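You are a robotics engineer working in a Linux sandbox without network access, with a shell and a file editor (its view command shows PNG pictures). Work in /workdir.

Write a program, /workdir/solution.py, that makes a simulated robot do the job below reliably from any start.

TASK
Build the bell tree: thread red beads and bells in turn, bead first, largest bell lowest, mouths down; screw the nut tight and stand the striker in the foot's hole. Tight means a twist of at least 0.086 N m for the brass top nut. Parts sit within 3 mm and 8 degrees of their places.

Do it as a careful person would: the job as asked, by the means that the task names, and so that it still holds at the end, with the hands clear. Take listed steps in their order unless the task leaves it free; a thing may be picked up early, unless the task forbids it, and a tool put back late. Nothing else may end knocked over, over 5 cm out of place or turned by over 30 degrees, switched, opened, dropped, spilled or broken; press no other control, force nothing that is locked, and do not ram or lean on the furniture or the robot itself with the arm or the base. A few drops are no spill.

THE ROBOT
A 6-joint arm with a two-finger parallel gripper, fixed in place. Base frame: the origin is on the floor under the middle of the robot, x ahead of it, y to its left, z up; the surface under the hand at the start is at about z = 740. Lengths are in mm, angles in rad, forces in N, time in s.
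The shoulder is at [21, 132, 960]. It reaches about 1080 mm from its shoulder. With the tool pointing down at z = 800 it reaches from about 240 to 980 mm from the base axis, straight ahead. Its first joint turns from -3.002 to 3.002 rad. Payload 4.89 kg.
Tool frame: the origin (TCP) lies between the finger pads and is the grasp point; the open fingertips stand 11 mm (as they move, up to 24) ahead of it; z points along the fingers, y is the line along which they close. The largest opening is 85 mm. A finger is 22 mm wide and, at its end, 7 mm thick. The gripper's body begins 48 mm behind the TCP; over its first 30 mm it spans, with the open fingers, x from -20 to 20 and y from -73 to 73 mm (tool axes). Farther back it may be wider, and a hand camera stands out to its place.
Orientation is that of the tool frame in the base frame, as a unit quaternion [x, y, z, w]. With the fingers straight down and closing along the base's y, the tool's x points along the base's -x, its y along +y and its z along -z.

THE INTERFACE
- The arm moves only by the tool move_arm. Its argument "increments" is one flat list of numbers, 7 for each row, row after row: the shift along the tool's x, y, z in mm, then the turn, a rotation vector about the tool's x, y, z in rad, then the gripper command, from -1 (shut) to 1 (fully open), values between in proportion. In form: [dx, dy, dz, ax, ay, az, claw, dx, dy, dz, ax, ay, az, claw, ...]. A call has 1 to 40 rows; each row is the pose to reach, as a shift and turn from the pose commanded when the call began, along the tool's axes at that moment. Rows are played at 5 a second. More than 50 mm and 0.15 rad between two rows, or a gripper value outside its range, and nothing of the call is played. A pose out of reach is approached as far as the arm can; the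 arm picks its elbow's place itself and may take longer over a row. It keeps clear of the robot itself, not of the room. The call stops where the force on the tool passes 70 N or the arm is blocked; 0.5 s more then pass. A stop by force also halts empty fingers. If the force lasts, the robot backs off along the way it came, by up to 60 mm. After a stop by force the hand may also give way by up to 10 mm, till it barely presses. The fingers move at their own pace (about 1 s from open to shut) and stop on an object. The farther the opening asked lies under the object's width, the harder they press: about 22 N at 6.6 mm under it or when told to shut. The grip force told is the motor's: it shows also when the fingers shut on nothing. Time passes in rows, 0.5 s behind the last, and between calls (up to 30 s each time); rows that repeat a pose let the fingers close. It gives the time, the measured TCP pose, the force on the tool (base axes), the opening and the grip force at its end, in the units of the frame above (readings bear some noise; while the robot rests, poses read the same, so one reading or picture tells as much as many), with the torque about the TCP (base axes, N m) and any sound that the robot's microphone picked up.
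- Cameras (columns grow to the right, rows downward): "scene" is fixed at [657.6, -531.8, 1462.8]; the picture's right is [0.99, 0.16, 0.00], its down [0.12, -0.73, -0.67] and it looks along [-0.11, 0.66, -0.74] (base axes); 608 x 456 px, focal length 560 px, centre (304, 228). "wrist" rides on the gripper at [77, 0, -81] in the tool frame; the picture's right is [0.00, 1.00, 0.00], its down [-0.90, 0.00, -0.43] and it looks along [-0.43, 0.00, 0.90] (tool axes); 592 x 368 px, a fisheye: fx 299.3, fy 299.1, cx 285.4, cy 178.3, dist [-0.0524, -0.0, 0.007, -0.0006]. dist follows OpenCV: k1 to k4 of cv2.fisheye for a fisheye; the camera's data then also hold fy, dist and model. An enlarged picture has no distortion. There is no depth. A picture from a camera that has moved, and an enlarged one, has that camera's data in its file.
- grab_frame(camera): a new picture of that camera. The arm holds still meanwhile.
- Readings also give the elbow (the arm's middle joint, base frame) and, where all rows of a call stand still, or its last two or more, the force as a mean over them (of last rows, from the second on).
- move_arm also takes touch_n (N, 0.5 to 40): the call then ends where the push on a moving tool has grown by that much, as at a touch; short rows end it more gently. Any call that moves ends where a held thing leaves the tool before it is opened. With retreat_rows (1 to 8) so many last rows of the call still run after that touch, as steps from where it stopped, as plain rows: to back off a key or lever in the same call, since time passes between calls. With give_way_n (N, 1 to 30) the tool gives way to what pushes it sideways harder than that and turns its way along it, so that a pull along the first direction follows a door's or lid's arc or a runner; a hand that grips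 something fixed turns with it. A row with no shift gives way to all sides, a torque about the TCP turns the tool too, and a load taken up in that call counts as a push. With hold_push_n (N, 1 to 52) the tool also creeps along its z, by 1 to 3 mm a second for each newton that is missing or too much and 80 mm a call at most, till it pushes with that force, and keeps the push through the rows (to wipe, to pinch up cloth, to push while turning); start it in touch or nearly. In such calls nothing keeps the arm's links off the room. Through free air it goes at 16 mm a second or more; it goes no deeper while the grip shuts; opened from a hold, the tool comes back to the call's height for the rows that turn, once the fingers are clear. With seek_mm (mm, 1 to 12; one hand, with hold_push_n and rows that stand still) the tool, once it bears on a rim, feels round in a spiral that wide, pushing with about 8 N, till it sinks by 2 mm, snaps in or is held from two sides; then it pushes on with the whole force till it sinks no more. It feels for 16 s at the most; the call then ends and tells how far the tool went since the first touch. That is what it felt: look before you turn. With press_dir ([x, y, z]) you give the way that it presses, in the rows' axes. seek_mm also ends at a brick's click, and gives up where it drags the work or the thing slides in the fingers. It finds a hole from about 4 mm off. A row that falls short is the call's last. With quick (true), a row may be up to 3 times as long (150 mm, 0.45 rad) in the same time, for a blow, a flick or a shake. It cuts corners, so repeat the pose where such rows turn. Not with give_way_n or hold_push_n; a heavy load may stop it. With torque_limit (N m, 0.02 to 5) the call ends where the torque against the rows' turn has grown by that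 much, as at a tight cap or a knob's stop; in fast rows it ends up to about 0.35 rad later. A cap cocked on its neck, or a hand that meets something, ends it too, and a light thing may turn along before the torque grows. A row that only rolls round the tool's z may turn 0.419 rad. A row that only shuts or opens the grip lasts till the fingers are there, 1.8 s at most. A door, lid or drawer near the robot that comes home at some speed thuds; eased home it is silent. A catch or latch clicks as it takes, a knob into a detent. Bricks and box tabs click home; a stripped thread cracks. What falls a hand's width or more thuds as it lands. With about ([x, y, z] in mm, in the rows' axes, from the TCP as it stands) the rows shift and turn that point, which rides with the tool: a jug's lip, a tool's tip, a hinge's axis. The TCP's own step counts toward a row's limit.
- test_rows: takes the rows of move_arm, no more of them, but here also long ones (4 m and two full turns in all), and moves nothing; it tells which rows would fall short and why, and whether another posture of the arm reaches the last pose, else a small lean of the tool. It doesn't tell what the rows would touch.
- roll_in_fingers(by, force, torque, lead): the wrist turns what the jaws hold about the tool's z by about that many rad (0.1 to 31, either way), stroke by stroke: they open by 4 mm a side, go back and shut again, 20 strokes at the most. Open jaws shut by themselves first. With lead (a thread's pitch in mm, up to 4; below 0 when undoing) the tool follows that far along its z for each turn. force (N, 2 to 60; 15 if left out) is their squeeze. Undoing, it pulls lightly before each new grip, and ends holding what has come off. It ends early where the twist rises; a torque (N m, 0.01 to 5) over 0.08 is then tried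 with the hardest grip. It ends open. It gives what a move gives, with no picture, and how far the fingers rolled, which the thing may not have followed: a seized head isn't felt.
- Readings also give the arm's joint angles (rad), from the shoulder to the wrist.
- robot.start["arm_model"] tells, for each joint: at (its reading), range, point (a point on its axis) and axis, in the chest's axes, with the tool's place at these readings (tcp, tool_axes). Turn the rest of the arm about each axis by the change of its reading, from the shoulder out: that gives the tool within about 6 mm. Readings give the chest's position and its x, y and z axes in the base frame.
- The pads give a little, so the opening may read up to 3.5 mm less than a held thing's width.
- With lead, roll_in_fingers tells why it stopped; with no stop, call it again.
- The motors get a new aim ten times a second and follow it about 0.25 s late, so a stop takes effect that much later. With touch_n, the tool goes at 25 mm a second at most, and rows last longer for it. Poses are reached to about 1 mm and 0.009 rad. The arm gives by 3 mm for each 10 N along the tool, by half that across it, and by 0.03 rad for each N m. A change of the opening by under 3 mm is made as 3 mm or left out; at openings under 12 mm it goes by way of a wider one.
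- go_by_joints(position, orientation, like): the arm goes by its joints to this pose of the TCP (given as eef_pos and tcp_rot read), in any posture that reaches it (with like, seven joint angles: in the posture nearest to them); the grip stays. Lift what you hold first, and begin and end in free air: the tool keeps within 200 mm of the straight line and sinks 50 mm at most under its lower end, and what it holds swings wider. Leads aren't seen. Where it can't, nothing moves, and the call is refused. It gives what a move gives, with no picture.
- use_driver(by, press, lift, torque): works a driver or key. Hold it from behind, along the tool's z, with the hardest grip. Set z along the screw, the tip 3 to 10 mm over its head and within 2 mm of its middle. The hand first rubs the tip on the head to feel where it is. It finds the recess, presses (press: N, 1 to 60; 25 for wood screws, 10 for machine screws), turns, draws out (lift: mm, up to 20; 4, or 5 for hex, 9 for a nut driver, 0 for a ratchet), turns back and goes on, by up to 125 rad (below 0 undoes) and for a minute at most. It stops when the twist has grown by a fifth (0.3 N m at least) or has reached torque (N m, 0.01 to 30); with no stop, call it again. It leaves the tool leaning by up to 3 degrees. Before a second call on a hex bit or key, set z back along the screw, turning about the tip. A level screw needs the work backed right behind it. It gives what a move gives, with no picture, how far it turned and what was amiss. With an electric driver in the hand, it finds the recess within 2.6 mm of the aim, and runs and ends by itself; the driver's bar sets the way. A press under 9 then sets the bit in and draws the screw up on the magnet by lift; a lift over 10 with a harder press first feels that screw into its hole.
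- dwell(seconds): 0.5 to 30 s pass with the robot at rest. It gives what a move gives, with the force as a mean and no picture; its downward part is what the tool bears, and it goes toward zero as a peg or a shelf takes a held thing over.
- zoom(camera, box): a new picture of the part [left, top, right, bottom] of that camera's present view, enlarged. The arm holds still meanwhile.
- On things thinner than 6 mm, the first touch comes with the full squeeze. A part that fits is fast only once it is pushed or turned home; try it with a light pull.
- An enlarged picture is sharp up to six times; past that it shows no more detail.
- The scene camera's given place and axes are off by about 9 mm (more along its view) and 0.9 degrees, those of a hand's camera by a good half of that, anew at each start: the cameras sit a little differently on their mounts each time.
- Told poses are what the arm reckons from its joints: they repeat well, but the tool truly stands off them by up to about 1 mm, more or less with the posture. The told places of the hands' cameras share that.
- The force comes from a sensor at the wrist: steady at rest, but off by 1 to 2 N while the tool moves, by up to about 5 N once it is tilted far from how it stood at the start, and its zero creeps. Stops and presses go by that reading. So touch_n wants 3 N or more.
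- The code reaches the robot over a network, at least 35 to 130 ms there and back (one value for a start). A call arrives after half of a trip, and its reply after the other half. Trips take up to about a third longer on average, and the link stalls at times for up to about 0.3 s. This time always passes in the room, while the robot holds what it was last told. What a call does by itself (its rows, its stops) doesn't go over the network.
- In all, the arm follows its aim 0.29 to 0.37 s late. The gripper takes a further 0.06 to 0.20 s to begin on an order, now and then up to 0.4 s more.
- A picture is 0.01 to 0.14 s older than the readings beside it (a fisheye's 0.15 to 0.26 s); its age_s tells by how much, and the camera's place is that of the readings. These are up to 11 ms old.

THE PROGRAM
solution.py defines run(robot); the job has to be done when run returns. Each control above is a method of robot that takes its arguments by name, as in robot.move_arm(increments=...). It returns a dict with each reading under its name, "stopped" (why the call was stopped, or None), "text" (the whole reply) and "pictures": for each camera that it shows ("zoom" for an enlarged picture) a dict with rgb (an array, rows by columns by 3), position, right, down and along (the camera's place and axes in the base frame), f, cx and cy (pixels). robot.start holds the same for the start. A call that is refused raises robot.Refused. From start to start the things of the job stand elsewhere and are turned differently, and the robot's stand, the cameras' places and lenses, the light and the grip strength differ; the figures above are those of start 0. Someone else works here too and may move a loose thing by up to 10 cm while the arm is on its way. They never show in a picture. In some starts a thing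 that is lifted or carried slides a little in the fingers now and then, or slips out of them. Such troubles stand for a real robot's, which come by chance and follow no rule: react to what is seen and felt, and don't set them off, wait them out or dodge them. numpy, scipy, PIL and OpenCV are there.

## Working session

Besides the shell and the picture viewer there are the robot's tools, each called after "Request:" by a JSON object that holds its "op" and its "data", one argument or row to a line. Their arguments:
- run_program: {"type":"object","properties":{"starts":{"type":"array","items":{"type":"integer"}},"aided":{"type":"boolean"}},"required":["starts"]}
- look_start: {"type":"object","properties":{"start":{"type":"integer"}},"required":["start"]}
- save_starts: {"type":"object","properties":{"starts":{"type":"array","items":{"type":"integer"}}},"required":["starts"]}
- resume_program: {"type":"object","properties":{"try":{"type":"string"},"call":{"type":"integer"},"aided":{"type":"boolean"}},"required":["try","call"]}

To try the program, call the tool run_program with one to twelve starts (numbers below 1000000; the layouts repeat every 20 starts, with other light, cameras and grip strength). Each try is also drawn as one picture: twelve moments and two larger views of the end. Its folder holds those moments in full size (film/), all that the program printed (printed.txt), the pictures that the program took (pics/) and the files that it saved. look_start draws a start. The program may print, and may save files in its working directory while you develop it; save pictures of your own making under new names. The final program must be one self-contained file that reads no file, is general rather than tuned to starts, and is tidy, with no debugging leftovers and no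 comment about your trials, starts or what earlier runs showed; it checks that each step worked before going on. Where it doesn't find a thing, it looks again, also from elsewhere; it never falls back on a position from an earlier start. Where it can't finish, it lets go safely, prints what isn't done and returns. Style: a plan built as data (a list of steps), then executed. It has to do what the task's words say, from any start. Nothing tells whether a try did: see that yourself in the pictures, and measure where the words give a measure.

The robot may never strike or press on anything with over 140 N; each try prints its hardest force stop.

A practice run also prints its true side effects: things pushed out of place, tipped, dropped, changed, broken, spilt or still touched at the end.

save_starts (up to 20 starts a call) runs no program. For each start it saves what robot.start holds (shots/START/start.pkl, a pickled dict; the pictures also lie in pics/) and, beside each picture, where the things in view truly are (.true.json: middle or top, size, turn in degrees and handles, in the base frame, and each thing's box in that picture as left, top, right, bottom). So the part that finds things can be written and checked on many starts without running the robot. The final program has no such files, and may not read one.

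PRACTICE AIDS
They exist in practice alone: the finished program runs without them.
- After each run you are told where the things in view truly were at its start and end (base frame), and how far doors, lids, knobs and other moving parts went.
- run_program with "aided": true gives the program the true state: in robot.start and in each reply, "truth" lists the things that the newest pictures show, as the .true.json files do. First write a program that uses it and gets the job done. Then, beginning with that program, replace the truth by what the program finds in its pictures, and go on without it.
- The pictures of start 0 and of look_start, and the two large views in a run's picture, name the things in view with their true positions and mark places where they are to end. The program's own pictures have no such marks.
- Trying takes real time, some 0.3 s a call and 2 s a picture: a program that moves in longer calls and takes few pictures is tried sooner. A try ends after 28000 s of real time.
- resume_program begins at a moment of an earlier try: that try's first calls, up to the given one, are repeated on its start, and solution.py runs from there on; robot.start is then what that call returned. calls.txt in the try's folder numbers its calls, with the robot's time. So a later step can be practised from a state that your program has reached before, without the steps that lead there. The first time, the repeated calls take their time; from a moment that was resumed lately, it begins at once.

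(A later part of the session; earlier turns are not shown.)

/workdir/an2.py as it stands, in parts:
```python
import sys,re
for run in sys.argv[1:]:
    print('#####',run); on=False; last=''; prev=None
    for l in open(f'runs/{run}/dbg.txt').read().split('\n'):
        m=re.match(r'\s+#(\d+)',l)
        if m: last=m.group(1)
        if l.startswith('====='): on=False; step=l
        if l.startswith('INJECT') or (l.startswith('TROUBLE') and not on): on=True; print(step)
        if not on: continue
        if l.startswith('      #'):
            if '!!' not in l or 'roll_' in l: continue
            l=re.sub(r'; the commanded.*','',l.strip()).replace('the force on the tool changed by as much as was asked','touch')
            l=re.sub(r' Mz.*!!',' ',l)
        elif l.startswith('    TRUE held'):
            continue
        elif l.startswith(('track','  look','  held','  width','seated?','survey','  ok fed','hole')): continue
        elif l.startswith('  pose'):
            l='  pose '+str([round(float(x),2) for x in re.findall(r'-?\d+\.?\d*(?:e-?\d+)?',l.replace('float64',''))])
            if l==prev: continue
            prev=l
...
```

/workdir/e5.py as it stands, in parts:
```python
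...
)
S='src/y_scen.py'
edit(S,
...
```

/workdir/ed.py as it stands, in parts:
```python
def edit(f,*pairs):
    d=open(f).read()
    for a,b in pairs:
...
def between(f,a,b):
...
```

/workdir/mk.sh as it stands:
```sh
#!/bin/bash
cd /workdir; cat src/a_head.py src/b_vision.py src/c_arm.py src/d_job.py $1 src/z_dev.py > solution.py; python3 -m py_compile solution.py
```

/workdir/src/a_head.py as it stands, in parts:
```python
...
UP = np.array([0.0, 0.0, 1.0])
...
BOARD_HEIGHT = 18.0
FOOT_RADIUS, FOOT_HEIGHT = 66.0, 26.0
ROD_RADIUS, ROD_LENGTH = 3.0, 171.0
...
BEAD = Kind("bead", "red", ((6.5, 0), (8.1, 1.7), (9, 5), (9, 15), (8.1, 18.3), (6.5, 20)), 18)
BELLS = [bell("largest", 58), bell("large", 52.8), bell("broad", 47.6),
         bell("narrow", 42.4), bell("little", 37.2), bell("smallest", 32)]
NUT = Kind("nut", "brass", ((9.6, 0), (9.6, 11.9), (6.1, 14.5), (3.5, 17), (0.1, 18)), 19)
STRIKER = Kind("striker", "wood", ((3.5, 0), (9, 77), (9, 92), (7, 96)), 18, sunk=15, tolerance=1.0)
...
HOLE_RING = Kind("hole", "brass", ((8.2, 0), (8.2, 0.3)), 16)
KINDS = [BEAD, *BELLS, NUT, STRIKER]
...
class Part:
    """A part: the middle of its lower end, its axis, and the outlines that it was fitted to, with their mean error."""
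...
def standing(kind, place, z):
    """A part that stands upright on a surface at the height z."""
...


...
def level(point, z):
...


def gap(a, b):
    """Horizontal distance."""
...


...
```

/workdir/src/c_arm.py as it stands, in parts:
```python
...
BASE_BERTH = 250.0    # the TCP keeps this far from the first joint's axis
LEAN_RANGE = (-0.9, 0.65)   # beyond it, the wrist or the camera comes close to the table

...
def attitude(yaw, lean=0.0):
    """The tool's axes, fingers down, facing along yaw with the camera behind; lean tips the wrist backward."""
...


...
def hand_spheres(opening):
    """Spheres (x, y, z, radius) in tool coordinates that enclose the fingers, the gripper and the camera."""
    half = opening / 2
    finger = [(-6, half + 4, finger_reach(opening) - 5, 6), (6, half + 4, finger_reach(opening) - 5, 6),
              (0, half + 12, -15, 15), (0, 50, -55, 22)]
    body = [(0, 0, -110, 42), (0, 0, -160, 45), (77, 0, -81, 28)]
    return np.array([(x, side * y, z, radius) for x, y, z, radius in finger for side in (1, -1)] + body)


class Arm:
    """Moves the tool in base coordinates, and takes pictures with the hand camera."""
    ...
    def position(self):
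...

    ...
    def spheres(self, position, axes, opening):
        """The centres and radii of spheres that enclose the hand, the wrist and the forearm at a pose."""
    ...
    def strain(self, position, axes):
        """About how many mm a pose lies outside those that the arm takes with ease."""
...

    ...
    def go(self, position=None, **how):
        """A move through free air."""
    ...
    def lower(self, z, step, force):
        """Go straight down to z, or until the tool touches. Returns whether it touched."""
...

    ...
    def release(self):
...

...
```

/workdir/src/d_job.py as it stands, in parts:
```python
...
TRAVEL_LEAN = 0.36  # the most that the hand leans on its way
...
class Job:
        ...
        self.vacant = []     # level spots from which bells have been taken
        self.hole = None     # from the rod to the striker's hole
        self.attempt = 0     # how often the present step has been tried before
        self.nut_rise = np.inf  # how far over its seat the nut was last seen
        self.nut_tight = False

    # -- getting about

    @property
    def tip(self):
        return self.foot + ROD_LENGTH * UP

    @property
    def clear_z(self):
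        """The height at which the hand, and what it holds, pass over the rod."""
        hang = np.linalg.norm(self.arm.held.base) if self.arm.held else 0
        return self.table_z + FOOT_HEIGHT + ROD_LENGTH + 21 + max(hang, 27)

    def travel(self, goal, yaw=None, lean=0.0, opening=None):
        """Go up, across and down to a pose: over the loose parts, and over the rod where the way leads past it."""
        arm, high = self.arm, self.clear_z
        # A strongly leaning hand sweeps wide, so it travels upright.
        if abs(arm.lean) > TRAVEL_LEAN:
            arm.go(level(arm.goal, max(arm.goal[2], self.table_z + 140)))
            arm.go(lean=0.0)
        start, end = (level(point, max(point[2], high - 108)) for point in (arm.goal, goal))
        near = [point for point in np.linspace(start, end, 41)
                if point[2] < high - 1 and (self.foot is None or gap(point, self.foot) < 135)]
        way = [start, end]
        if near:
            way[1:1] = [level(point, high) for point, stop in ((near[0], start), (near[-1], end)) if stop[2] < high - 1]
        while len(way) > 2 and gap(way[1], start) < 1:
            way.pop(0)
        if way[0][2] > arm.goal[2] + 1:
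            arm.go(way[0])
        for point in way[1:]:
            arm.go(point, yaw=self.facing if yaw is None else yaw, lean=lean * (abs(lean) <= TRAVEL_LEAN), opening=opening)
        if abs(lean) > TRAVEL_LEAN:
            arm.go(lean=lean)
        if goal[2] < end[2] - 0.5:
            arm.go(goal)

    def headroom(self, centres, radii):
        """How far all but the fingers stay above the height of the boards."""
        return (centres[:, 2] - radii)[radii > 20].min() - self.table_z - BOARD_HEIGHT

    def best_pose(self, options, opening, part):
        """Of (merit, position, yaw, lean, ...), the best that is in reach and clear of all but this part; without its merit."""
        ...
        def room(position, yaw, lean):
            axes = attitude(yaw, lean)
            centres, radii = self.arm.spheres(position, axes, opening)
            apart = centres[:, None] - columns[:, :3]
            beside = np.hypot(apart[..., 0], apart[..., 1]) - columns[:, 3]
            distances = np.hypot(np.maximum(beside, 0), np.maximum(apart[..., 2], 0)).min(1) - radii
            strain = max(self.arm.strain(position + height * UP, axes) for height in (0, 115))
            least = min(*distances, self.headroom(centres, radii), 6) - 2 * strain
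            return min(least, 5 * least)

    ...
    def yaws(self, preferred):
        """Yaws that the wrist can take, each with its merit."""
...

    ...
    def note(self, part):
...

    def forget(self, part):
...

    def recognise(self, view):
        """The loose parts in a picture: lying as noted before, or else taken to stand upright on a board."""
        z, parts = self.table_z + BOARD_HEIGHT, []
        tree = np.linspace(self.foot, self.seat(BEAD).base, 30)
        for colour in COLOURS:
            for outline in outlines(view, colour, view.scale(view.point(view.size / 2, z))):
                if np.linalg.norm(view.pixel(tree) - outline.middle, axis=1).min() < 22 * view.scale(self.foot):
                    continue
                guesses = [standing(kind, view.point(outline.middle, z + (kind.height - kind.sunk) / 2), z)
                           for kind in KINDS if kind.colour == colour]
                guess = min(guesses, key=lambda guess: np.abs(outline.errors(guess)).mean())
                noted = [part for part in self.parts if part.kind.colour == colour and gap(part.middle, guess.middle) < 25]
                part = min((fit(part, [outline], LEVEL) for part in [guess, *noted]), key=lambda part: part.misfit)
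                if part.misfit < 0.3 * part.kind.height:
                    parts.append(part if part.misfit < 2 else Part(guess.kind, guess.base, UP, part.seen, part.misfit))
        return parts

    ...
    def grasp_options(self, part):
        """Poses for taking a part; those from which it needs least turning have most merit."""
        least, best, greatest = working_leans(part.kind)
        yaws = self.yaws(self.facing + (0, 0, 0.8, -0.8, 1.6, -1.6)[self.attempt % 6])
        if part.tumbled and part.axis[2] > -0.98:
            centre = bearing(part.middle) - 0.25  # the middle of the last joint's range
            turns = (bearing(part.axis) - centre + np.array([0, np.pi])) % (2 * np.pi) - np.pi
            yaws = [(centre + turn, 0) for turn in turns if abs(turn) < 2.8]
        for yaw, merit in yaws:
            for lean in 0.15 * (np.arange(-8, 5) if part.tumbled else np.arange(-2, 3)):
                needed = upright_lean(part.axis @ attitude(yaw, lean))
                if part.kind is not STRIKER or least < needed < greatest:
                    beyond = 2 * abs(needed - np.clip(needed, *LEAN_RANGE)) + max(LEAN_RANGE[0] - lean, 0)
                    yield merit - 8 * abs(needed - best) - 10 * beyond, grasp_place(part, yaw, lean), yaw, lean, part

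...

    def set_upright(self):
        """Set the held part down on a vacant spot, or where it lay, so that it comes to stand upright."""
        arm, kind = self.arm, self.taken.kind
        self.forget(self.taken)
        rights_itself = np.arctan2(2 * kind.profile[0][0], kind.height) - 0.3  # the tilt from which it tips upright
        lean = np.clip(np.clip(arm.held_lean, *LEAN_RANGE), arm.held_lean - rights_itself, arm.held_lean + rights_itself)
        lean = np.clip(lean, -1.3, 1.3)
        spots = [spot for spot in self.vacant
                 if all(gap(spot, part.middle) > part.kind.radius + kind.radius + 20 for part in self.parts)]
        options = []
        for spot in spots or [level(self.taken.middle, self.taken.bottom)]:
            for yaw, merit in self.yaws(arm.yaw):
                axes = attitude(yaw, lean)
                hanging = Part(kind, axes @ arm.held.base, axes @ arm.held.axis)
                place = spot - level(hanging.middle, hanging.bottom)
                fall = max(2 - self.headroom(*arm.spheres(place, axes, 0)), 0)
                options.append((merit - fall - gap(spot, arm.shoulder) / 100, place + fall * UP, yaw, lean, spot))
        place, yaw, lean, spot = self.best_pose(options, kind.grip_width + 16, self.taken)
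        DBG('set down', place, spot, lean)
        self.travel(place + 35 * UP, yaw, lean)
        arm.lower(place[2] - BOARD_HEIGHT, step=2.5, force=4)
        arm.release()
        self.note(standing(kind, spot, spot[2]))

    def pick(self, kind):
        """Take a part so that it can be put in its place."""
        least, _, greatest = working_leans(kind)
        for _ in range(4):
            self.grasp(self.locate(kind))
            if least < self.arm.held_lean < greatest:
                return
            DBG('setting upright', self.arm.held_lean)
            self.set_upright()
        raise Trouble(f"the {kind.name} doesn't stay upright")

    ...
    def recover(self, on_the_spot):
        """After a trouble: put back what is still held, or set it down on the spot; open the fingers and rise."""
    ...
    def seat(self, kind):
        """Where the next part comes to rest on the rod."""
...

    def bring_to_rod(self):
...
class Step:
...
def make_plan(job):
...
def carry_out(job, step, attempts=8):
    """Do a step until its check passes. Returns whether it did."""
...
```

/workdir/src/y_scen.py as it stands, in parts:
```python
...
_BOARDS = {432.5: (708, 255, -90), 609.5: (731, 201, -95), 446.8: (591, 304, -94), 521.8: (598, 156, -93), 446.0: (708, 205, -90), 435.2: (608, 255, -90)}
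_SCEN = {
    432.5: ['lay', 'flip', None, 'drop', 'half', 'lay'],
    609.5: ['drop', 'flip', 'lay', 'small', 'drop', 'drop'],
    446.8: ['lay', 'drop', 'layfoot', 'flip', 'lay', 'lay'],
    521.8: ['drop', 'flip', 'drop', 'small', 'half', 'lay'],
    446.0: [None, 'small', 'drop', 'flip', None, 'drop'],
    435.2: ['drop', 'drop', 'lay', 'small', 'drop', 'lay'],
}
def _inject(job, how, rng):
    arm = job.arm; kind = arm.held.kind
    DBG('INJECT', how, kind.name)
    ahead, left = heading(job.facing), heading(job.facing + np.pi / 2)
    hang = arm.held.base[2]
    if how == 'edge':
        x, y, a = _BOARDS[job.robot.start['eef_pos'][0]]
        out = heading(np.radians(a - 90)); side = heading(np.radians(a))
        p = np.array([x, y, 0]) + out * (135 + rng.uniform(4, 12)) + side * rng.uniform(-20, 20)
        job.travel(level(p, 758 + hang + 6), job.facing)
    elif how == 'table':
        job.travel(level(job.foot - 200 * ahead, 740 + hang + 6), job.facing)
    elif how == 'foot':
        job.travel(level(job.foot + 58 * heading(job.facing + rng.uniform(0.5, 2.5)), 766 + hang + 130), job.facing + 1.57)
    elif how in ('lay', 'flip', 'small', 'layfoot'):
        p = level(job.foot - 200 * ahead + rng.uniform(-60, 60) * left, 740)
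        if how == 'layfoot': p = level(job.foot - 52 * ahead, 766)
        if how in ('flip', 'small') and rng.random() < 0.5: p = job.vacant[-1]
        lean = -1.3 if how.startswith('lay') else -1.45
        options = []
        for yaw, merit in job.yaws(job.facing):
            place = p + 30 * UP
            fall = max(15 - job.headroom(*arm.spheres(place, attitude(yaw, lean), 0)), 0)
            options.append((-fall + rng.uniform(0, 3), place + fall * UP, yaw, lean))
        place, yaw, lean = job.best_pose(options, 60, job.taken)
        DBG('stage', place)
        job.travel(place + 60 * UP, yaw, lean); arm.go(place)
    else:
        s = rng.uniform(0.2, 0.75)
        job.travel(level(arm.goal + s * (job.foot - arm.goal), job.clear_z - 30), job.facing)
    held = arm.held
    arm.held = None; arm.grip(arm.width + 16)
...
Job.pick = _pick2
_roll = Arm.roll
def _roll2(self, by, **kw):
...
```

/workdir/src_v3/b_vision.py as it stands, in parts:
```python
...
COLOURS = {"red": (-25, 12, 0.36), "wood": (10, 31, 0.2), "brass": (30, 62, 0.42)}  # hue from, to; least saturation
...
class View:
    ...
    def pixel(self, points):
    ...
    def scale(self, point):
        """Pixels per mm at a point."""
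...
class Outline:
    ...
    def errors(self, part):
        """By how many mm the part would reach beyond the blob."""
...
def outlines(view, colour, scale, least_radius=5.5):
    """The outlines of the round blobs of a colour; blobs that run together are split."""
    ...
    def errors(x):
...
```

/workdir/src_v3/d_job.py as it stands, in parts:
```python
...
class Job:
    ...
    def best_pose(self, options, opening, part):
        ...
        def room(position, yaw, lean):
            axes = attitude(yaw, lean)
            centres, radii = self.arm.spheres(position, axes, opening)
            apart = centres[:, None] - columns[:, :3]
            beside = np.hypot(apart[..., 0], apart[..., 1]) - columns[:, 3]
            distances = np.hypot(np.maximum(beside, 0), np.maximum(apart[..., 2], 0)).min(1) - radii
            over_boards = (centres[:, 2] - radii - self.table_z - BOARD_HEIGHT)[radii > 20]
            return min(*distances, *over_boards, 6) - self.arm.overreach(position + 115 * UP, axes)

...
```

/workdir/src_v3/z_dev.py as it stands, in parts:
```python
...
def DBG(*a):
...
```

```bash
cd /workdir; cat > e6.py <<'EOF'
from ed import *
A='src/c_arm.py'; J='src/d_job.py'
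edit(J,
(between(J,'    def travel','    def headroom'),
'''    @property
    def lean_z(self):
        """The height at which the hand may swing into and out of a strong lean."""
        return self.table_z + FOOT_HEIGHT + ROD_LENGTH + 10

    def travel(self, goal, yaw=None, lean=0.0, opening=None):
        """Go up, across and down to a pose: over the loose parts, and over the rod where the way leads past it."""
        arm, high = self.arm, self.clear_z
        if abs(arm.lean) > TRAVEL_LEAN:
            arm.go(level(arm.goal, max(arm.goal[2], self.lean_z)))
            arm.go(lean=0.0)
        if abs(lean) > TRAVEL_LEAN:
            self.travel(level(goal, max(goal[2], self.lean_z)), yaw, opening=opening)
            arm.go(lean=lean)
            arm.go(goal)
            return
        start, end = (level(point, max(point[2], high - 108)) for point in (arm.goal, goal))
        near = [point for point in np.linspace(start, end, 41)
                if point[2] < high - 1 and (self.foot is None or gap(point, self.foot) < 135)]
        way = [start, end]
        if near:
            way[1:1] = [level(point, high) for point, stop in ((near[0], start), (near[-1], end)) if stop[2] < high - 1]
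        while len(way) > 2 and gap(way[1], start) < 1:
            way.pop(0)
        if way[0][2] > arm.goal[2] + 1:
            arm.go(way[0])
        for point in way[1:]:
            arm.go(point, yaw=self.facing if yaw is None else yaw, lean=lean, opening=opening)
        if goal[2] < end[2] - 0.5:
            arm.go(goal)

'''),
("for height in (0, 115))\n            least","for height in (0, self.lean_z - position[2]))\n            least"),
(between(J,'        """The loose parts in a picture','                noted = '),
'''        """The loose parts in a picture: lying as noted before, or else taken to stand upright on a board or the foot."""
        board_z, parts = self.table_z + BOARD_HEIGHT, []
        tree = np.linspace(self.foot, self.seat(BEAD).base, 30)
        for colour in COLOURS:
            for outline in outlines(view, colour, view.scale(view.point(view.size / 2, board_z))):
                if np.linalg.norm(view.pixel(tree) - outline.middle, axis=1).min() < 22 * view.scale(self.foot):
                    continue
                on_foot = gap(view.point(outline.middle, self.foot[2] + 10), self.foot) < FOOT_RADIUS
                z, kinds = (self.foot[2], [*KINDS, HOLE_RING]) if on_foot else (board_z, KINDS)
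                guesses = [standing(kind, view.point(outline.middle, z + (kind.height - kind.sunk) / 2), z)
                           for kind in kinds if kind.colour == colour]
                guess = min(guesses, key=lambda guess: np.abs(outline.errors(guess)).mean())
'''),
("(0, 0, 0.8, -0.8, 1.6, -1.6)[self.attempt % 6]","(0, 0, 1.6, 0.8, -0.8, -1.4, 1.3, 0.4)[self.attempt % 8]"),
)
EOF
python3 e6.py; cat > src/y_cam.py <<'EOF'


def run(robot):
    job = Job(robot); arm = job.arm
    job.foot = np.array([744., 72, 766]); job.facing = 0.1
    p = np.array([480., -20, 800])
    for lean in (0.9, 1.0, 1.1, 1.2):
        job.travel(p + 40 * UP, 1.2 if lean < 1.05 else 2.0, lean, 85)
        c, r = arm.spheres(p, attitude(arm.yaw, lean), 85)
        t = arm.lower(750, 1.5, 3.0)
        print(lean, t, arm.position[2] - 740, arm.reading['contact_force'], arm.reading['moment'], (c[:, 2] - r - 800).round()[8:14], arm.strain(p, attitude(arm.yaw, lean)))
        robot.grab_frame(camera='scene')
        arm.go(p + 40 * UP)
EOF
./mk.sh src/y_cam.py
```

```text
(no output)
```

Request:
{"op": "run_program", "data": {
  "starts": [0],
  "aided": true
}}

```text
start 0: the program ran to its end; ended at 80 s after 33 calls; force stops 0; side effects: none; picture: runs/020_start0/film.png
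truly, at the start (base frame, mm): bell tree stand middle [744.0, 72.0, 838.0], turned -94.0 degrees; red spacer bead middle [698.0, -75.0, 768.0], turned -90.0 degrees; largest chime bell middle [708.0, 300.0, 768.0], turned -90.0 degrees; red spacer bead middle [698.0, -140.0, 768.0], turned -90.0 degrees; large chime bell middle [796.0, 210.0, 768.0], turned -90.0 degrees; red spacer bead middle [698.0, -205.0, 768.0], turned -90.0 degrees; broad chime bell middle [620.0, 210.0, 768.0], turned -90.0 degrees; red spacer bead middle [633.0, -75.0, 768.0], turned -90.0 degrees; narrow chime bell middle [796.0, 300.0, 768.0], turned -90.0 degrees; red spacer bead middle [633.0, -140.0, 768.0], turned -90.0 degrees; little chime bell middle [620.0, 300.0, 768.0], turned -90.0 degrees; red spacer bead middle [633.0, -205.0, 768.0], turned -90.0 degrees; smallest chime bell middle [708.0, 210.0, 768.0], turned -90.0 degrees; wooden striker middle [766.0, -185.0, 791.0], turned -90.0 degrees; brass top nut middle [766.0, -95.0, 767.0], turned -90.0 degrees; bell board middle [708.0, 255.0, 749.0], turned -90.0 degrees
truly, at the end (base frame, mm): bell tree stand middle [744.0, 72.0, 838.0], turned -94.0 degrees; red spacer bead middle [698.0, -75.0, 768.0], turned -90.0 degrees; largest chime bell middle [708.0, 300.0, 768.0], turned -90.0 degrees; red spacer bead middle [698.0, -140.0, 768.0], turned -90.0 degrees; large chime bell middle [796.0, 210.0, 768.0], turned -90.0 degrees; red spacer bead middle [698.0, -205.0, 768.0], turned -90.0 degrees; broad chime bell middle [620.0, 210.0, 768.0], turned -90.0 degrees; red spacer bead middle [633.0, -75.0, 768.0], turned -90.0 degrees; narrow chime bell middle [796.0, 300.0, 768.0], turned -90.0 degrees; red spacer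 bead middle [633.0, -140.0, 768.0], turned -90.0 degrees; little chime bell middle [620.0, 300.0, 768.0], turned -90.0 degrees; red spacer bead middle [633.0, -205.0, 768.0], turned -90.0 degrees; smallest chime bell middle [708.0, 210.0, 768.0], turned -90.0 degrees; wooden striker middle [766.0, -185.0, 791.0], turned -90.0 degrees; brass top nut middle [766.0, -95.0, 767.0], turned -90.0 degrees; bead board middle [698.0, -140.0, 752.0], turned -90.0 degrees
0.9 True 15.700000000000045 [0.2, -3.3, 0.9] [0.16, 0.1, 0.19] [ 26.  54. -38.  85. 136. 136.] 0.0
1.0 True 27.799999999999955 [-0.2, -3.9, 0.3] [0.21, 0.06, 0.2] [ 17.  41. -49.  66. 126. 126.] 0.0
1.1 True 39.0 [1.4, -0.8, 2.6] [-0.24, 0.04, 0.16] [  8.  28. -60.  45. 131. 131.] 0.0
1.2 True 52.0 [1.5, -0.9, 0.9] [-0.07, 0.09, 0.17] [ -2.  13. -70.  23. 114. 114.] 0.0
```

```bash
cd /workdir; cat > e7.py <<'EOF'
from ed import *
A='src/c_arm.py'; J='src/d_job.py'; S='src/y_scen.py'
edit(A,
("LEAN_RANGE = (-0.9, 0.65)   # beyond it, the wrist or the camera comes close to the table",
 "LEAN_RANGE = (-1.3, 0.9)    # beyond it, the wrist or the camera comes down on the table"),
("(77, 0, -81, 28)]","(75, 0, -95, 22)]"))
edit(J,
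('''            for lean in 0.15 * (np.arange(-8, 5) if part.tumbled else np.arange(-2, 3)):
''','''            for lean in np.linspace(*LEAN_RANGE, 23) if part.tumbled else np.linspace(-0.3, 0.3, 5):
'''),
('''                    beyond = 2 * abs(needed - np.clip(needed, *LEAN_RANGE)) + max(LEAN_RANGE[0] - lean, 0)
''','''                    beyond = 3 * abs(needed - np.clip(needed, *LEAN_RANGE)) + abs(lean - np.clip(lean, -0.9, 0.6))
'''),
(between(J,'    def set_upright','    def pick'),
'''    def set_upright(self):
        """Set the held part down on a vacant spot, or where it lay: upright, or on its rim so that it tips upright."""
        arm, kind = self.arm, self.taken.kind
        self.forget(self.taken)
        lean = np.clip(arm.held_lean, *LEAN_RANGE)
        spots = [spot for spot in self.vacant
                 if all(gap(spot, part.middle) > part.kind.radius + kind.radius + 20 for part in self.parts)]
        options = []
        for spot in spots or [level(self.taken.middle, self.taken.bottom)]:
            for yaw, merit in self.yaws(arm.yaw):
                hanging = Part(kind, attitude(yaw, lean) @ arm.held.base, attitude(yaw, lean) @ arm.held.axis)
                options.append((merit, spot - level(hanging.base, hanging.bottom), yaw, lean, spot))
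        place, yaw, lean, spot = self.best_pose(options, kind.grip_width + 16, self.taken)
        DBG('set down', place, spot, lean)
        self.travel(place + 35 * UP, yaw, lean)
        arm.lower(place[2] - 8, step=2.5, force=4)
        arm.release()
        self.note(standing(kind, spot, spot[2]))

'''),
('''    def headroom(self, centres, radii):
        """How far all but the fingers stay above the height of the boards."""
        return (centres[:, 2] - radii)[radii > 20].min() - self.table_z - BOARD_HEIGHT

''',''),
('''            strain = max(''','''            over_boards = (centres[:, 2] - radii)[radii > 20] - self.table_z - BOARD_HEIGHT
            strain = max('''),
("self.headroom(centres, radii), 6)","*over_boards, 6)"),
)
d=open(S).read()
d=d[:d.index('_SCEN = {')]+'''_SCEN = {
    432.5: [(5, 'flip'), (0, 'flip'), (3, 'flip'), (4, 'flip')],
    609.5: [(4, 'flip'), (2, 'flip'), (5, 'flip'), (6, 'drop')],
    446.8: [(1, 'flip'), (5, 'flip'), (3, 'drop'), (4, 'drop')],
    521.8: [(0, 'foot'), (7, 'foot'), (7, 'drop'), (6, 'foot')],
    446.0: [(1, 'flip'), (7, 'drop'), (8, 'drop'), (2, 'edge')],
    435.2: [(0, 'drop'), (5, 'drop'), (2, 'drop'), (4, 'flip')],
}
'''+d[d.index('def _inject'):d.index('_roll = Arm.roll')]+'''def _take(self, kind):
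    self.pick(kind); self.bring_to_rod(); self.recover(False)
def run(robot):
    job = Job(robot); job.rng = np.random.default_rng(int(robot.start['eef_pos'][0]) + _SEED)
    plan = make_plan(job); scen = _SCEN[robot.start['eef_pos'][0]]
    kinds = BELLS + [NUT, BEAD, STRIKER]
    steps = [(s, None) for s in plan[:3 if robot.start['eef_pos'][0] == 521.8 else 1]]
    for k, how in scen:
        if k == 0 and len(steps) > 2: k = 1
        steps.append((plan[-1] if k == 8 else Step('take ' + kinds[k].name, partial(_take, job, kinds[k])), how))
    for step, how in steps:
        DBG('=====', step.name); job.todo = how
        if not carry_out(job, step, 5):
            print('FAILED', step.name, how); DBG('FAILED')
_SEED = 1
'''
d=d.replace('''            fall = max(15 - job.headroom(*arm.spheres(place, attitude(yaw, lean), 0)), 0)
''','''            c, r = arm.spheres(place, attitude(yaw, lean), 0)
            fall = max(765 - (c[:, 2] - r)[r > 20].min(), 0)
''').replace("if how in ('flip', 'small') and rng.random() < 0.5: p = job.vacant[-1]","if how in ('flip', 'small') and rng.random() < 0.7: p = job.vacant[-1]")
open(S,'w').write(d)
EOF
python3 e7.py && ./mk.sh src/y_scen.py
```

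```text
(no output)
```

Request:
{"op": "run_program", "data": {
  "starts": [0,3,4,7,18,19],
  "aided": true
}}

```text
start 0: the program ran to its end; ended at 553 s after 429 calls; force stops 1, the hardest at 70 N; side effects: none; picture: runs/021_start0/film.png
truly, at the start (base frame, mm): bell tree stand middle [744.0, 72.0, 838.0], turned -94.0 degrees; red spacer bead middle [698.0, -75.0, 768.0], turned -90.0 degrees; largest chime bell middle [708.0, 300.0, 768.0], turned -90.0 degrees; red spacer bead middle [698.0, -140.0, 768.0], turned -90.0 degrees; large chime bell middle [796.0, 210.0, 768.0], turned -90.0 degrees; red spacer bead middle [698.0, -205.0, 768.0], turned -90.0 degrees; broad chime bell middle [620.0, 210.0, 768.0], turned -90.0 degrees; red spacer bead middle [633.0, -75.0, 768.0], turned -90.0 degrees; narrow chime bell middle [796.0, 300.0, 768.0], turned -90.0 degrees; red spacer bead middle [633.0, -140.0, 768.0], turned -90.0 degrees; little chime bell middle [620.0, 300.0, 768.0], turned -90.0 degrees; red spacer bead middle [633.0, -205.0, 768.0], turned -90.0 degrees; smallest chime bell middle [708.0, 210.0, 768.0], turned -90.0 degrees; wooden striker middle [766.0, -185.0, 791.0], turned -90.0 degrees; brass top nut middle [766.0, -95.0, 767.0], turned -90.0 degrees; bell board middle [708.0, 255.0, 749.0], turned -90.0 degrees
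truly, at the end (base frame, mm): bell tree stand middle [748.0, 73.0, 838.0], turned -98.0 degrees; red spacer bead middle [698.0, -75.0, 768.0], turned -90.0 degrees; largest chime bell middle [709.0, 300.0, 768.0], turned -91.0 degrees; red spacer bead middle [698.0, -140.0, 768.0], turned -90.0 degrees; large chime bell middle [815.0, 194.0, 768.0], turned -92.0 degrees; red spacer bead middle [698.0, -205.0, 768.0], turned -90.0 degrees; broad chime bell middle [620.0, 210.0, 768.0], turned -90.0 degrees; red spacer bead middle [633.0, -75.0, 768.0], turned -90.0 degrees; narrow chime bell middle [796.0, 298.0, 768.0], turned -91.0 degrees; red spacer bead middle [633.0, -140.0, 768.0], turned -90.0 degrees; little chime bell middle [613.0, 304.0, 768.0], turned -44.0 degrees; red spacer bead middle [633.0, -205.0, 768.0], turned -90.0 degrees; smallest chime bell middle [704.0, 204.0, 770.0], turned -116.0 degrees; wooden striker middle [766.0, -185.0, 791.0], turned -90.0 degrees; brass top nut middle [766.0, -95.0, 767.0], turned -90.0 degrees; bell board middle [708.0, 255.0, 749.0], turned -90.0 degrees
While trying to take smallest bell: injected slip.
While trying to take smallest bell: there is no room for the hand at the smallest bell.
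While trying to take smallest bell: there is no room for the hand at the smallest bell.
While trying to take smallest bell: there is no room for the hand at the smallest bell.
While trying to take smallest bell: there is no room for the hand at the smallest bell.
FAILED take smallest bell flip
While trying to take largest bell: a move was stopped in row 2: the force on the tool passed its limit at 70 N (the readings are from after the stop); the commanded pose is now the measured one.
While trying to take narrow bell: there is no room for the hand at the narrow bell.
While trying to take little bell: injected slip.

start 3: the program ran to its end; ended at 590 s after 460 calls; force stops 0; side effects: none; picture: runs/021_start3/film.png
truly, at the start (base frame, mm): bell tree stand middle [676.0, -2.0, 838.0], turned -90.0 degrees; red spacer bead middle [698.0, -125.0, 768.0], turned -90.0 degrees; largest chime bell middle [735.0, 246.0, 768.0], turned -95.0 degrees; red spacer bead middle [698.0, -190.0, 768.0], turned -90.0 degrees; large chime bell middle [814.0, 148.0, 768.0], turned -95.0 degrees; red spacer bead middle [698.0, -255.0, 768.0], turned -90.0 degrees; broad chime bell middle [639.0, 164.0, 768.0], turned -95.0 degrees; red spacer bead middle [633.0, -125.0, 768.0], turned -90.0 degrees; narrow chime bell middle [823.0, 238.0, 768.0], turned -95.0 degrees; red spacer bead middle [633.0, -190.0, 768.0], turned -90.0 degrees; little chime bell middle [648.0, 254.0, 768.0], turned -95.0 degrees; red spacer bead middle [633.0, -255.0, 768.0], turned -90.0 degrees; smallest chime bell middle [727.0, 156.0, 768.0], turned -95.0 degrees; wooden striker middle [766.0, -235.0, 791.0], turned -90.0 degrees; brass top nut middle [766.0, -145.0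, 767.0], turned -90.0 degrees; bell board middle [731.0, 201.0, 749.0], turned -95.0 degrees
truly, at the end (base frame, mm): bell tree stand middle [676.0, -2.0, 838.0], turned -90.0 degrees; red spacer bead middle [698.0, -125.0, 768.0], turned -90.0 degrees; largest chime bell middle [735.0, 246.0, 768.0], turned -95.0 degrees; red spacer bead middle [698.0, -190.0, 768.0], turned -90.0 degrees; large chime bell middle [814.0, 148.0, 768.0], turned -95.0 degrees; red spacer bead middle [698.0, -255.0, 768.0], turned -90.0 degrees; broad chime bell middle [627.0, 169.0, 768.0], turned -82.0 degrees; red spacer bead middle [633.0, -125.0, 768.0], turned -90.0 degrees; narrow chime bell middle [823.0, 238.0, 768.0], turned -95.0 degrees; red spacer bead middle [633.0, -190.0, 768.0], turned -90.0 degrees; little chime bell middle [653.0, 250.0, 770.0], turned -144.0 degrees; red spacer bead middle [633.0, -255.0, 768.0], turned -90.0 degrees; smallest chime bell middle [732.0, 156.0, 768.0], turned 149.0 degrees; wooden striker middle [766.0, -235.0, 791.0], turned -90.0 degrees; brass top nut middle [706.0, -49.0, 775.0], turned -87.0 degrees; bead board middle [698.0, -190.0, 752.0], turned -90.0 degrees
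While trying to take little bell: injected slip.
While trying to take little bell: there is no room for the hand at the little bell.
While trying to take little bell: no little bell is found.
FAILED take little bell flip
While trying to take broad bell: injected slip.
While trying to take smallest bell: injected slip.
While trying to take nut: injected slip.

start 4: the program ran to its end; ended at 529 s after 458 calls; force stops 0; side effects: none; picture: runs/021_start4/film.png
truly, at the start (base frame, mm): bell tree stand middle [636.0, 113.0, 838.0], turned -84.0 degrees; red spacer bead middle [603.0, -33.0, 768.0], turned -95.0 degrees; largest chime bell middle [593.0, 349.0, 768.0], turned -94.0 degrees; red spacer bead middle [597.0, -98.0, 768.0], turned -95.0 degrees; large chime bell middle [676.0, 254.0, 768.0], turned -94.0 degrees; red spacer bead middle [592.0, -162.0, 768.0], turned -95.0 degrees; broad chime bell middle [500.0, 264.0, 768.0], turned -94.0 degrees; red spacer bead middle [538.0, -27.0, 768.0], turned -95.0 degrees; narrow chime bell middle [681.0, 343.0, 768.0], turned -94.0 degrees; red spacer bead middle [532.0, -92.0, 768.0], turned -95.0 degrees; little chime bell middle [505.0, 354.0, 768.0], turned -94.0 degrees; red spacer bead middle [527.0, -157.0, 768.0], turned -95.0 degrees; smallest chime bell middle [588.0, 259.0, 768.0], turned -94.0 degrees; wooden striker middle [661.0, -148.0, 791.0], turned -95.0 degrees; brass top nut middle [669.0, -58.0, 767.0], turned -95.0 degrees; bell board middle [591.0, 304.0, 749.0], turned -94.0 degrees
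truly, at the end (base frame, mm): bell tree stand middle [636.0, 113.0, 838.0], turned -84.0 degrees; red spacer bead middle [603.0, -33.0, 768.0], turned -95.0 degrees; largest chime bell middle [593.0, 349.0, 768.0], turned -94.0 degrees; red spacer bead middle [597.0, -98.0, 768.0], turned -95.0 degrees; large chime bell middle [666.0, 254.0, 768.0], turned -104.0 degrees; red spacer bead middle [592.0, -162.0, 768.0], turned -95.0 degrees; broad chime bell middle [500.0, 264.0, 768.0], turned -94.0 degrees; red spacer bead middle [538.0, -27.0, 768.0], turned -95.0 degrees; narrow chime bell middle [665.0, 244.0, 782.0], turned -72.0 degrees; red spacer bead middle [532.0, -92.0, 768.0], turned -95.0 degrees; little chime bell middle [539.0, 292.0, 768.0], turned -74.0 degrees; red spacer bead middle [527.0, -157.0, 768.0], turned -95.0 degrees; smallest chime bell middle [449.0, 51.0, 752.0], turned -6.0 degrees; wooden striker middle [661.0, -148.0, 791.0], turned -95.0 degrees; brass top nut middle [669.0, -58.0, 767.0], turned -95.0 degrees; bell board middle [591.0, 304.0, 749.0], turned -94.0 degrees
truly, parts that move: large keepsake box lid turns from 0 (shut) to 102 (open) degrees: 102 at the start, 102 to 102 on the way, 102 at the end
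While trying to take large bell: injected slip.
While trying to take smallest bell: injected slip.
While trying to take smallest bell: there is no room for the hand at the smallest bell.
While trying to take smallest bell: there is no room for the hand at the smallest bell.
While trying to take smallest bell: there is no room for the hand at the smallest bell.
While trying to take smallest bell: there is no room for the hand at the smallest bell.
FAILED take smallest bell flip
While trying to take narrow bell: injected slip.
While trying to take narrow bell: no narrow bell is found.
FAILED take narrow bell drop
While trying to take little bell: injected slip.

start 7: the program ran to its end; ended at 443 s after 375 calls; force stops 0; side effects: none; picture: runs/021_start7/film.png
truly, at the start (base frame, mm): bell tree stand middle [615.0, -39.0, 838.0], turned -79.0 degrees; red spacer bead middle [607.0, -183.0, 768.0], turned -95.0 degrees; largest chime bell middle [601.0, 201.0, 768.0], turned -93.0 degrees; red spacer bead middle [601.0, -247.0, 768.0], turned -95.0 degrees; large chime bell middle [684.0, 107.0, 768.0], turned -93.0 degrees; red spacer bead middle [594.0, -312.0, 768.0], turned -95.0 degrees; broad chime bell middle [508.0, 116.0, 768.0], turned -93.0 degrees; red spacer bead middle [542.0, -177.0, 768.0], turned -95.0 degrees; narrow chime bell middle [688.0, 197.0, 768.0], turned -93.0 degrees; red spacer bead middle [536.0, -241.0, 768.0], turned -95.0 degrees; little chime bell middle [513.0, 206.0, 768.0], turned -93.0 degrees; red spacer bead middle [530.0, -306.0, 768.0], turned -95.0 degrees; smallest chime bell middle [596.0, 111.0, 768.0], turned -93.0 degrees; wooden striker middle [664.0, -299.0, 791.0], turned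 -95.0 degrees; brass top nut middle [673.0, -209.0, 767.0], turned -95.0 degrees; bell board middle [598.0, 156.0, 749.0], turned -93.0 degrees
truly, at the end (base frame, mm): bell tree stand middle [615.0, -39.0, 838.0], turned -79.0 degrees; largest chime bell middle [615.0, -39.0, 783.0], turned -93.0 degrees; red spacer bead middle [601.0, -247.0, 768.0], turned -95.0 degrees; large chime bell middle [666.0, -10.0, 776.0], turned -2.0 degrees; red spacer bead middle [594.0, -312.0, 768.0], turned -95.0 degrees; broad chime bell middle [508.0, 116.0, 768.0], turned -93.0 degrees; red spacer bead middle [601.0, 204.0, 768.0], turned -137.0 degrees; narrow chime bell middle [688.0, 197.0, 768.0], turned -93.0 degrees; red spacer bead middle [536.0, -241.0, 768.0], turned -95.0 degrees; little chime bell middle [513.0, 206.0, 768.0], turned -93.0 degrees; red spacer bead middle [530.0, -306.0, 768.0], turned -95.0 degrees; smallest chime bell middle [596.0, 111.0, 768.0], turned -93.0 degrees; wooden striker middle [664.0, -299.0, 791.0], turned -95.0 degrees; brass top nut middle [618.0, 99.0, 767.0], turned -13.0 degrees; bell board middle [598.0, 156.0, 749.0], turned -93.0 degrees; bead board middle [601.0, -247.0, 752.0], turned -95.0 degrees
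While trying to take large bell: injected slip.
While trying to take bead: injected slip.
While trying to take bead: injected slip.
While trying to take nut: injected slip.

start 18: the program ran to its end; ended at 771 s after 603 calls; force stops 0; side effects: none; picture: runs/021_start18/film.png
truly, at the start (base frame, mm): bell tree stand middle [694.0, 20.0, 838.0], turned -83.0 degrees; red spacer bead middle [698.0, -125.0, 768.0], turned -90.0 degrees; largest chime bell middle [708.0, 250.0, 768.0], turned -90.0 degrees; red spacer bead middle [698.0, -190.0, 768.0], turned -90.0 degrees; large chime bell middle [796.0, 160.0, 768.0], turned -90.0 degrees; red spacer bead middle [698.0, -255.0, 768.0], turned -90.0 degrees; broad chime bell middle [620.0, 160.0, 768.0], turned -90.0 degrees; red spacer bead middle [633.0, -125.0, 768.0], turned -90.0 degrees; narrow chime bell middle [796.0, 250.0, 768.0], turned -90.0 degrees; red spacer bead middle [633.0, -190.0, 768.0], turned -90.0 degrees; little chime bell middle [620.0, 250.0, 768.0], turned -90.0 degrees; red spacer bead middle [633.0, -255.0, 768.0], turned -90.0 degrees; smallest chime bell middle [708.0, 160.0, 768.0], turned -90.0 degrees; wooden striker middle [766.0, -235.0, 791.0], turned -90.0 degrees; brass top nut middle [766.0, -145.0, 767.0], turned -90.0 degrees; bell board middle [708.0, 205.0, 749.0], turned -90.0 degrees
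truly, at the end (base frame, mm): bell tree stand middle [694.0, 20.0, 838.0], turned -84.0 degrees; red spacer bead middle [696.0, -71.0, 750.0], turned -94.0 degrees; largest chime bell middle [708.0, 250.0, 768.0], turned -90.0 degrees; red spacer bead middle [698.0, -190.0, 768.0], turned -90.0 degrees; large chime bell middle [787.0, 156.0, 768.0], turned -94.0 degrees; red spacer bead middle [698.0, -255.0, 768.0], turned -90.0 degrees; broad chime bell middle [559.0, 198.0, 761.0], turned -88.0 degrees; red spacer bead middle [632.0, -125.0, 768.0], turned -90.0 degrees; narrow chime bell middle [796.0, 250.0, 768.0], turned -90.0 degrees; red spacer bead middle [633.0, -190.0, 768.0], turned -90.0 degrees; little chime bell middle [620.0, 250.0, 768.0], turned -90.0 degrees; red spacer bead middle [633.0, -255.0, 768.0], turned -90.0 degrees; smallest chime bell middle [708.0, 160.0, 768.0], turned -90.0 degrees; wooden striker middle [726.0, -90.0, 761.0], turned -164.0 degrees; brass top nut middle [766.0, -145.0, 767.0], turned -90.0 degrees
While trying to take large bell: injected slip.
While trying to take bead: injected slip.
While trying to stand the striker in the foot's hole: injected slip.
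While trying to stand the striker in the foot's hole: the striker doesn't go into its place.
While trying to stand the striker in the foot's hole: the stand was moved.
While trying to stand the striker in the foot's hole: the stand was moved.
While trying to stand the striker in the foot's hole: the stand was moved.
FAILED stand the striker in the foot's hole drop
While trying to take broad bell: injected slip.
While trying to take broad bell: no broad bell is found.
FAILED take broad bell edge

start 19: the program ran to its end; ended at 507 s after 431 calls; force stops 0; side effects: none; picture: runs/021_start19/film.png
truly, at the start (base frame, mm): bell tree stand middle [579.0, 62.0, 838.0], turned -81.0 degrees; red spacer bead middle [598.0, -75.0, 768.0], turned -90.0 degrees; largest chime bell middle [608.0, 300.0, 768.0], turned -90.0 degrees; red spacer bead middle [598.0, -140.0, 768.0], turned -90.0 degrees; large chime bell middle [696.0, 210.0, 768.0], turned -90.0 degrees; red spacer bead middle [598.0, -205.0, 768.0], turned -90.0 degrees; broad chime bell middle [520.0, 210.0, 768.0], turned -90.0 degrees; red spacer bead middle [533.0, -75.0, 768.0], turned -90.0 degrees; narrow chime bell middle [696.0, 300.0, 768.0], turned -90.0 degrees; red spacer bead middle [533.0, -140.0, 768.0], turned -90.0 degrees; little chime bell middle [520.0, 300.0, 768.0], turned -90.0 degrees; red spacer bead middle [533.0, -205.0, 768.0], turned -90.0 degrees; smallest chime bell middle [608.0, 210.0, 768.0], turned -90.0 degrees; wooden striker middle [666.0, -185.0, 791.0], turned -90.0 degrees; brass top nut middle [666.0, -95.0, 767.0], turned -90.0 degrees; bell board middle [608.0, 255.0, 749.0], turned -90.0 degrees
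truly, at the end (base frame, mm): bell tree stand middle [579.0, 62.0, 838.0], turned -81.0 degrees; red spacer bead middle [598.0, -75.0, 768.0], turned -90.0 degrees; largest chime bell middle [600.0, 218.0, 774.0], turned -99.0 degrees; red spacer bead middle [598.0, -140.0, 768.0], turned -90.0 degrees; large chime bell middle [696.0, 210.0, 768.0], turned -90.0 degrees; red spacer bead middle [598.0, -205.0, 768.0], turned -90.0 degrees; broad chime bell middle [609.0, 300.0, 768.0], turned -93.0 degrees; red spacer bead middle [533.0, -75.0, 768.0], turned -90.0 degrees; narrow chime bell middle [696.0, 300.0, 768.0], turned -90.0 degrees; red spacer bead middle [533.0, -140.0, 768.0], turned -90.0 degrees; little chime bell middle [521.0, 302.0, 768.0], turned 89.0 degrees; red spacer bead middle [533.0, -205.0, 768.0], turned -90.0 degrees; smallest chime bell middle [607.0, 211.0, 768.0], turned -90.0 degrees; wooden striker middle [666.0, -185.0, 791.0], turned -90.0 degrees; brass top nut middle [666.0, -95.0, 767.0], turned -90.0 degrees; bell board middle [608.0, 255.0, 749.0], turned -90.0 degrees
truly, parts that move: large keepsake box lid turns from 0 (shut) to 102 (open) degrees: 102 at the start, 102 to 102 on the way, 102 at the end
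While trying to take largest bell: injected slip.
While trying to take smallest bell: no smallest bell is found.
FAILED take smallest bell drop
While trying to take broad bell: injected slip.
While trying to take little bell: injected slip.
While trying to take little bell: the little bell slipped out of the fingers.
```

```bash
cd /workdir; python3 an2.py 021_start0 021_start3 | cut -c1-132 | grep -v "^[0-9]*   pose \[0.0, 0.0, 6.0\]\|injected slip\|not there.*115" | head -130
```

```text
##### 021_start0
===== take smallest bell
58 INJECT flip smallest bell
58   pose [-1.0, -1.45, 6.0]
58 stage [708.73 209.78 800.84]
64     TRUE new bell tree stand [748.  73. 838.] tilt 0
64     TRUE new smallest chime bell [703. 205. 770.] tilt 128
86 examined smallest bell 4 (([703.38, 205.1 , 769.71]), ([ 0.18,  0.77, -0.62]), (758.0987805535251), 0.1273928133870448)
86   pose [-1.89, 0.7, 6.0]
101 setting upright -1.53
101   pose [-1.2, -1.3, -67.39]
101 TROUBLE there is no room for the hand at the smallest bell
110 #110 move_ 136.1 [703.4, 207.0, 788.1] F [-0.8, 1.3, 1.1]  stopped in row 12: touch
112   pose [-1.89, 0.7, 6.0]
128 setting upright -1.53
128   pose [-1.2, -1.3, -64.58]
128 TROUBLE there is no room for the hand at the smallest bell
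137 #137 move_ 167.9 [704.4, 207.2, 787.3] F [-1.1, 1.1, 0.4]  stopped in row 12: touch
153 examined smallest bell 4 (([704.42, 204.91, 769.22]), ([ 0.07,  0.77, -0.64]), (757.5979736348411), 0.1251316721864008)
153   pose [-1.76, 0.7, 6.0]
168 setting upright -1.56
168   pose [-1.2, -1.3, -58.93]
168 TROUBLE there is no room for the hand at the smallest bell
177 #177 move_ 219.9 [704.6, 206.2, 787.1] F [-0.9, 0.6, 0.3]  stopped in row 13: touch
193 examined smallest bell 4 (([704.2 , 203.82, 769.42]), ([ 0.05,  0.77, -0.63]), (757.8125070075733), 0.1052278652633587)
193   pose [-1.73, 0.7, 6.0]
208 setting upright -1.56
208   pose [-1.2, -1.3, -62.41]
208 TROUBLE there is no room for the hand at the smallest bell
217 #217 move_ 271.6 [704.8, 205.7, 787.4] F [-0.4, 0.5, 1.3]  stopped in row 12: touch
219 FAILED
===== take largest bell
233 INJECT flip largest bell
233   pose [-1.1, -1.45, -28.63]
233 stage [708.57 299.69 800.84]
238 #238 move_ 303.6 [707.9, 300.6, 813.4] F [-0.3, -1.2, 8.0]  stopped in row 2: the force on the tool passed its limit at 70 N (th
238     TRUE new large chime bell [812. 195. 768.] tilt 0
238 TROUBLE a move was stopped in row 2: the force on the tool passed its limit at 70 N (the readings are from after the stop); the 
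246 #246 move_ 317.2 [703.5, 299.9, 782.8] F [-1.6, -1.4, 0.4]  stopped in row 13: touch
251     TRUE new large chime bell [815. 194. 768.] tilt 0
276 #276 move_ 351.8 [710.2, 300.4, 780.0] F [-0.3, 0.2, 0.0]  stopped in row 13: touch
===== take narrow bell
290 INJECT flip narrow bell
290   pose [-1.3, -1.45, -67.57]
290 TROUBLE there is no room for the hand at the narrow bell
297 #297 move_ 375.5 [790.0, 298.4, 784.7] F [-1.3, -1.9, -0.2]  stopped in row 13: touch
324 #324 move_ 408.2 [797.0, 298.3, 783.0] F [-0.6, 0.1, 0.6]  stopped in row 13: touch
===== take little bell
338 INJECT flip little bell
338   pose [-1.9, -1.45, 6.0]
338 stage [550.86  39.16 800.84]
344     TRUE new little chime bell [551.  41. 750.] tilt 180
360 not it little bell [552.66  40.81 757.98] 0.53
379 examined little bell 4 (([552.62,  40.73, 750.05]), ([ 0.01, -0.02, -1.  ]), (739.8805239151048), 0.10202552893813491)
379   pose [-0.6, -1.2, 5.41]
391 #391 move_ 496.1 [565.0, 33.7, 767.0] F [1.5, 1.5, 1.6]  stopped in row 5: touch
393 setting upright 1.92
393   pose [-0.5, 0.9, 2.48]
393 set down [609.29 304.81 782.15] [620.88 299.82 757.98] 0.9
399 #399 move_ 515.4 [609.7, 304.5, 783.1] F [-2.6, -3.2, 0.2]  stopped in row 17: touch
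400     TRUE new little chime bell [614. 305. 768.] tilt 0
427 #427 move_ 550.3 [614.6, 304.3, 782.7] F [-0.2, -0.1, -0.1]  stopped in row 13: touch
429 
##### 021_start3
===== take little bell
58 INJECT flip little bell
58   pose [-1.1, -1.45, -13.87]
58 stage [647.51 254.79 800.84]
63     TRUE new smallest chime bell [733. 154. 768.] tilt 0
64     TRUE new little chime bell [652. 249. 770.] tilt 139
86 examined little bell 4 (([652.36, 249.49, 770.09]), ([-0.4 ,  0.52, -0.75]), (757.8818047572737), 0.12757874492494847)
86   pose [-0.91, 0.7, 6.0]
101 setting upright -1.72
101   pose [-1.1, -1.3, -77.59]
101 TROUBLE there is no room for the hand at the little bell
110 #110 move_ 137.3 [650.4, 252.0, 788.9] F [-1.4, 0.5, -0.7]  stopped in row 12: touch
112   pose [-0.91, 0.7, 6.0]
122 not it little bell [657.23 246.19 777.42] 0.66
136 examined little bell 4 (([653.69, 250.44, 770.13]), ([-0.48,  0.44, -0.76]), (757.9759476531634), 0.15381269084258548)
136   pose [-0.73, 0.8, 3.21]
142   pose [-0.73, 0.7, 6.0]
145 not it little bell [657.86 246.45 777.4 ] 1.5
154   pose [-0.73, 0.8, 3.34]
159   pose [-0.73, 0.7, 6.0]
162 not it little bell [657.67 246.38 777.4 ] 0.9
219 TROUBLE no little bell is found
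221 FAILED
===== take broad bell
234 INJECT flip broad bell
234   pose [-0.8, -1.45, 6.0]
234 stage [639.18 165.24 800.84]
240     TRUE new broad chime bell [642. 162. 768.] tilt 180
262 examined broad bell 4 (([642.26, 163.09, 768.78]), ([ 0.02, -0.01, -1.  ]), (758.6620809611327), 0.10157412285271235)
262   pose [-0.4, -1.2, 6.0]
268   pose [-0.3, -1.2, 6.0]
277 setting upright 1.92
277   pose [-0.3, 0.9, 6.0]
277 set down [628.6  168.6  786.67] [639.18 165.24 757.68] 0.9
283 #283 move_ 359.9 [628.8, 168.8, 787.8] F [-1.0, 0.8, 0.8]  stopped in row 16: touch
284     TRUE new broad chime bell [627. 168. 768.] tilt 0
311 #311 move_ 394.4 [627.5, 169.0, 785.8] F [-0.1, 0.4, 0.4]  stopped in row 11: touch
===== take smallest bell
325 INJECT flip smallest bell
325   pose [-1.4, -1.45, 6.0]
325 stage [732.96 155.2  800.84]
331     TRUE new smallest chime bell [732. 160. 768.] tilt 180
353 examined smallest bell 4 (([732.37, 160.91, 767.77]), ([ 0.03,  0.02, -1.  ]), (757.5749694524714), 0.14307856431634763)
353   pose [-1.9, 0.9, 6.0]
359   pose [-1.9, 0.9, 4.17]
368 setting upright -2.21
368   pose [-1.4, -1.3, 2.25]
368 set down [734.85 146.5  774.8 ] [732.42 161.23 757.68] -1.3
374 #374 move_ 482.2 [734.5, 146.9, 775.7] F [3.1, -1.7, 2.6]  stopped in row 17: touch
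375   pose [1.0, 0.0, 6.0]
403 #403 move_ 525.3 [732.7, 155.5, 783.8] F [0.0, -0.5, 0.5]  stopped in row 12: touch
===== take nut
419 INJECT drop nut
424 #424 move_ 549.5 [705.6, -47.0, 954.3] F [-0.2, 0.0, -0.1]  heard: thud
424     TRUE new brass top nut [704. -47. 779.] tilt 4
425     TRUE new brass top nut [706. -50. 775.] tilt 0
433   pose [0.0, 0.0, 2.69]
458 #458 move_ 586.5 [706.7, -48.5, 792.1] F [0.2, -0.5, -0.2]  stopped in row 13: touch
460 
```

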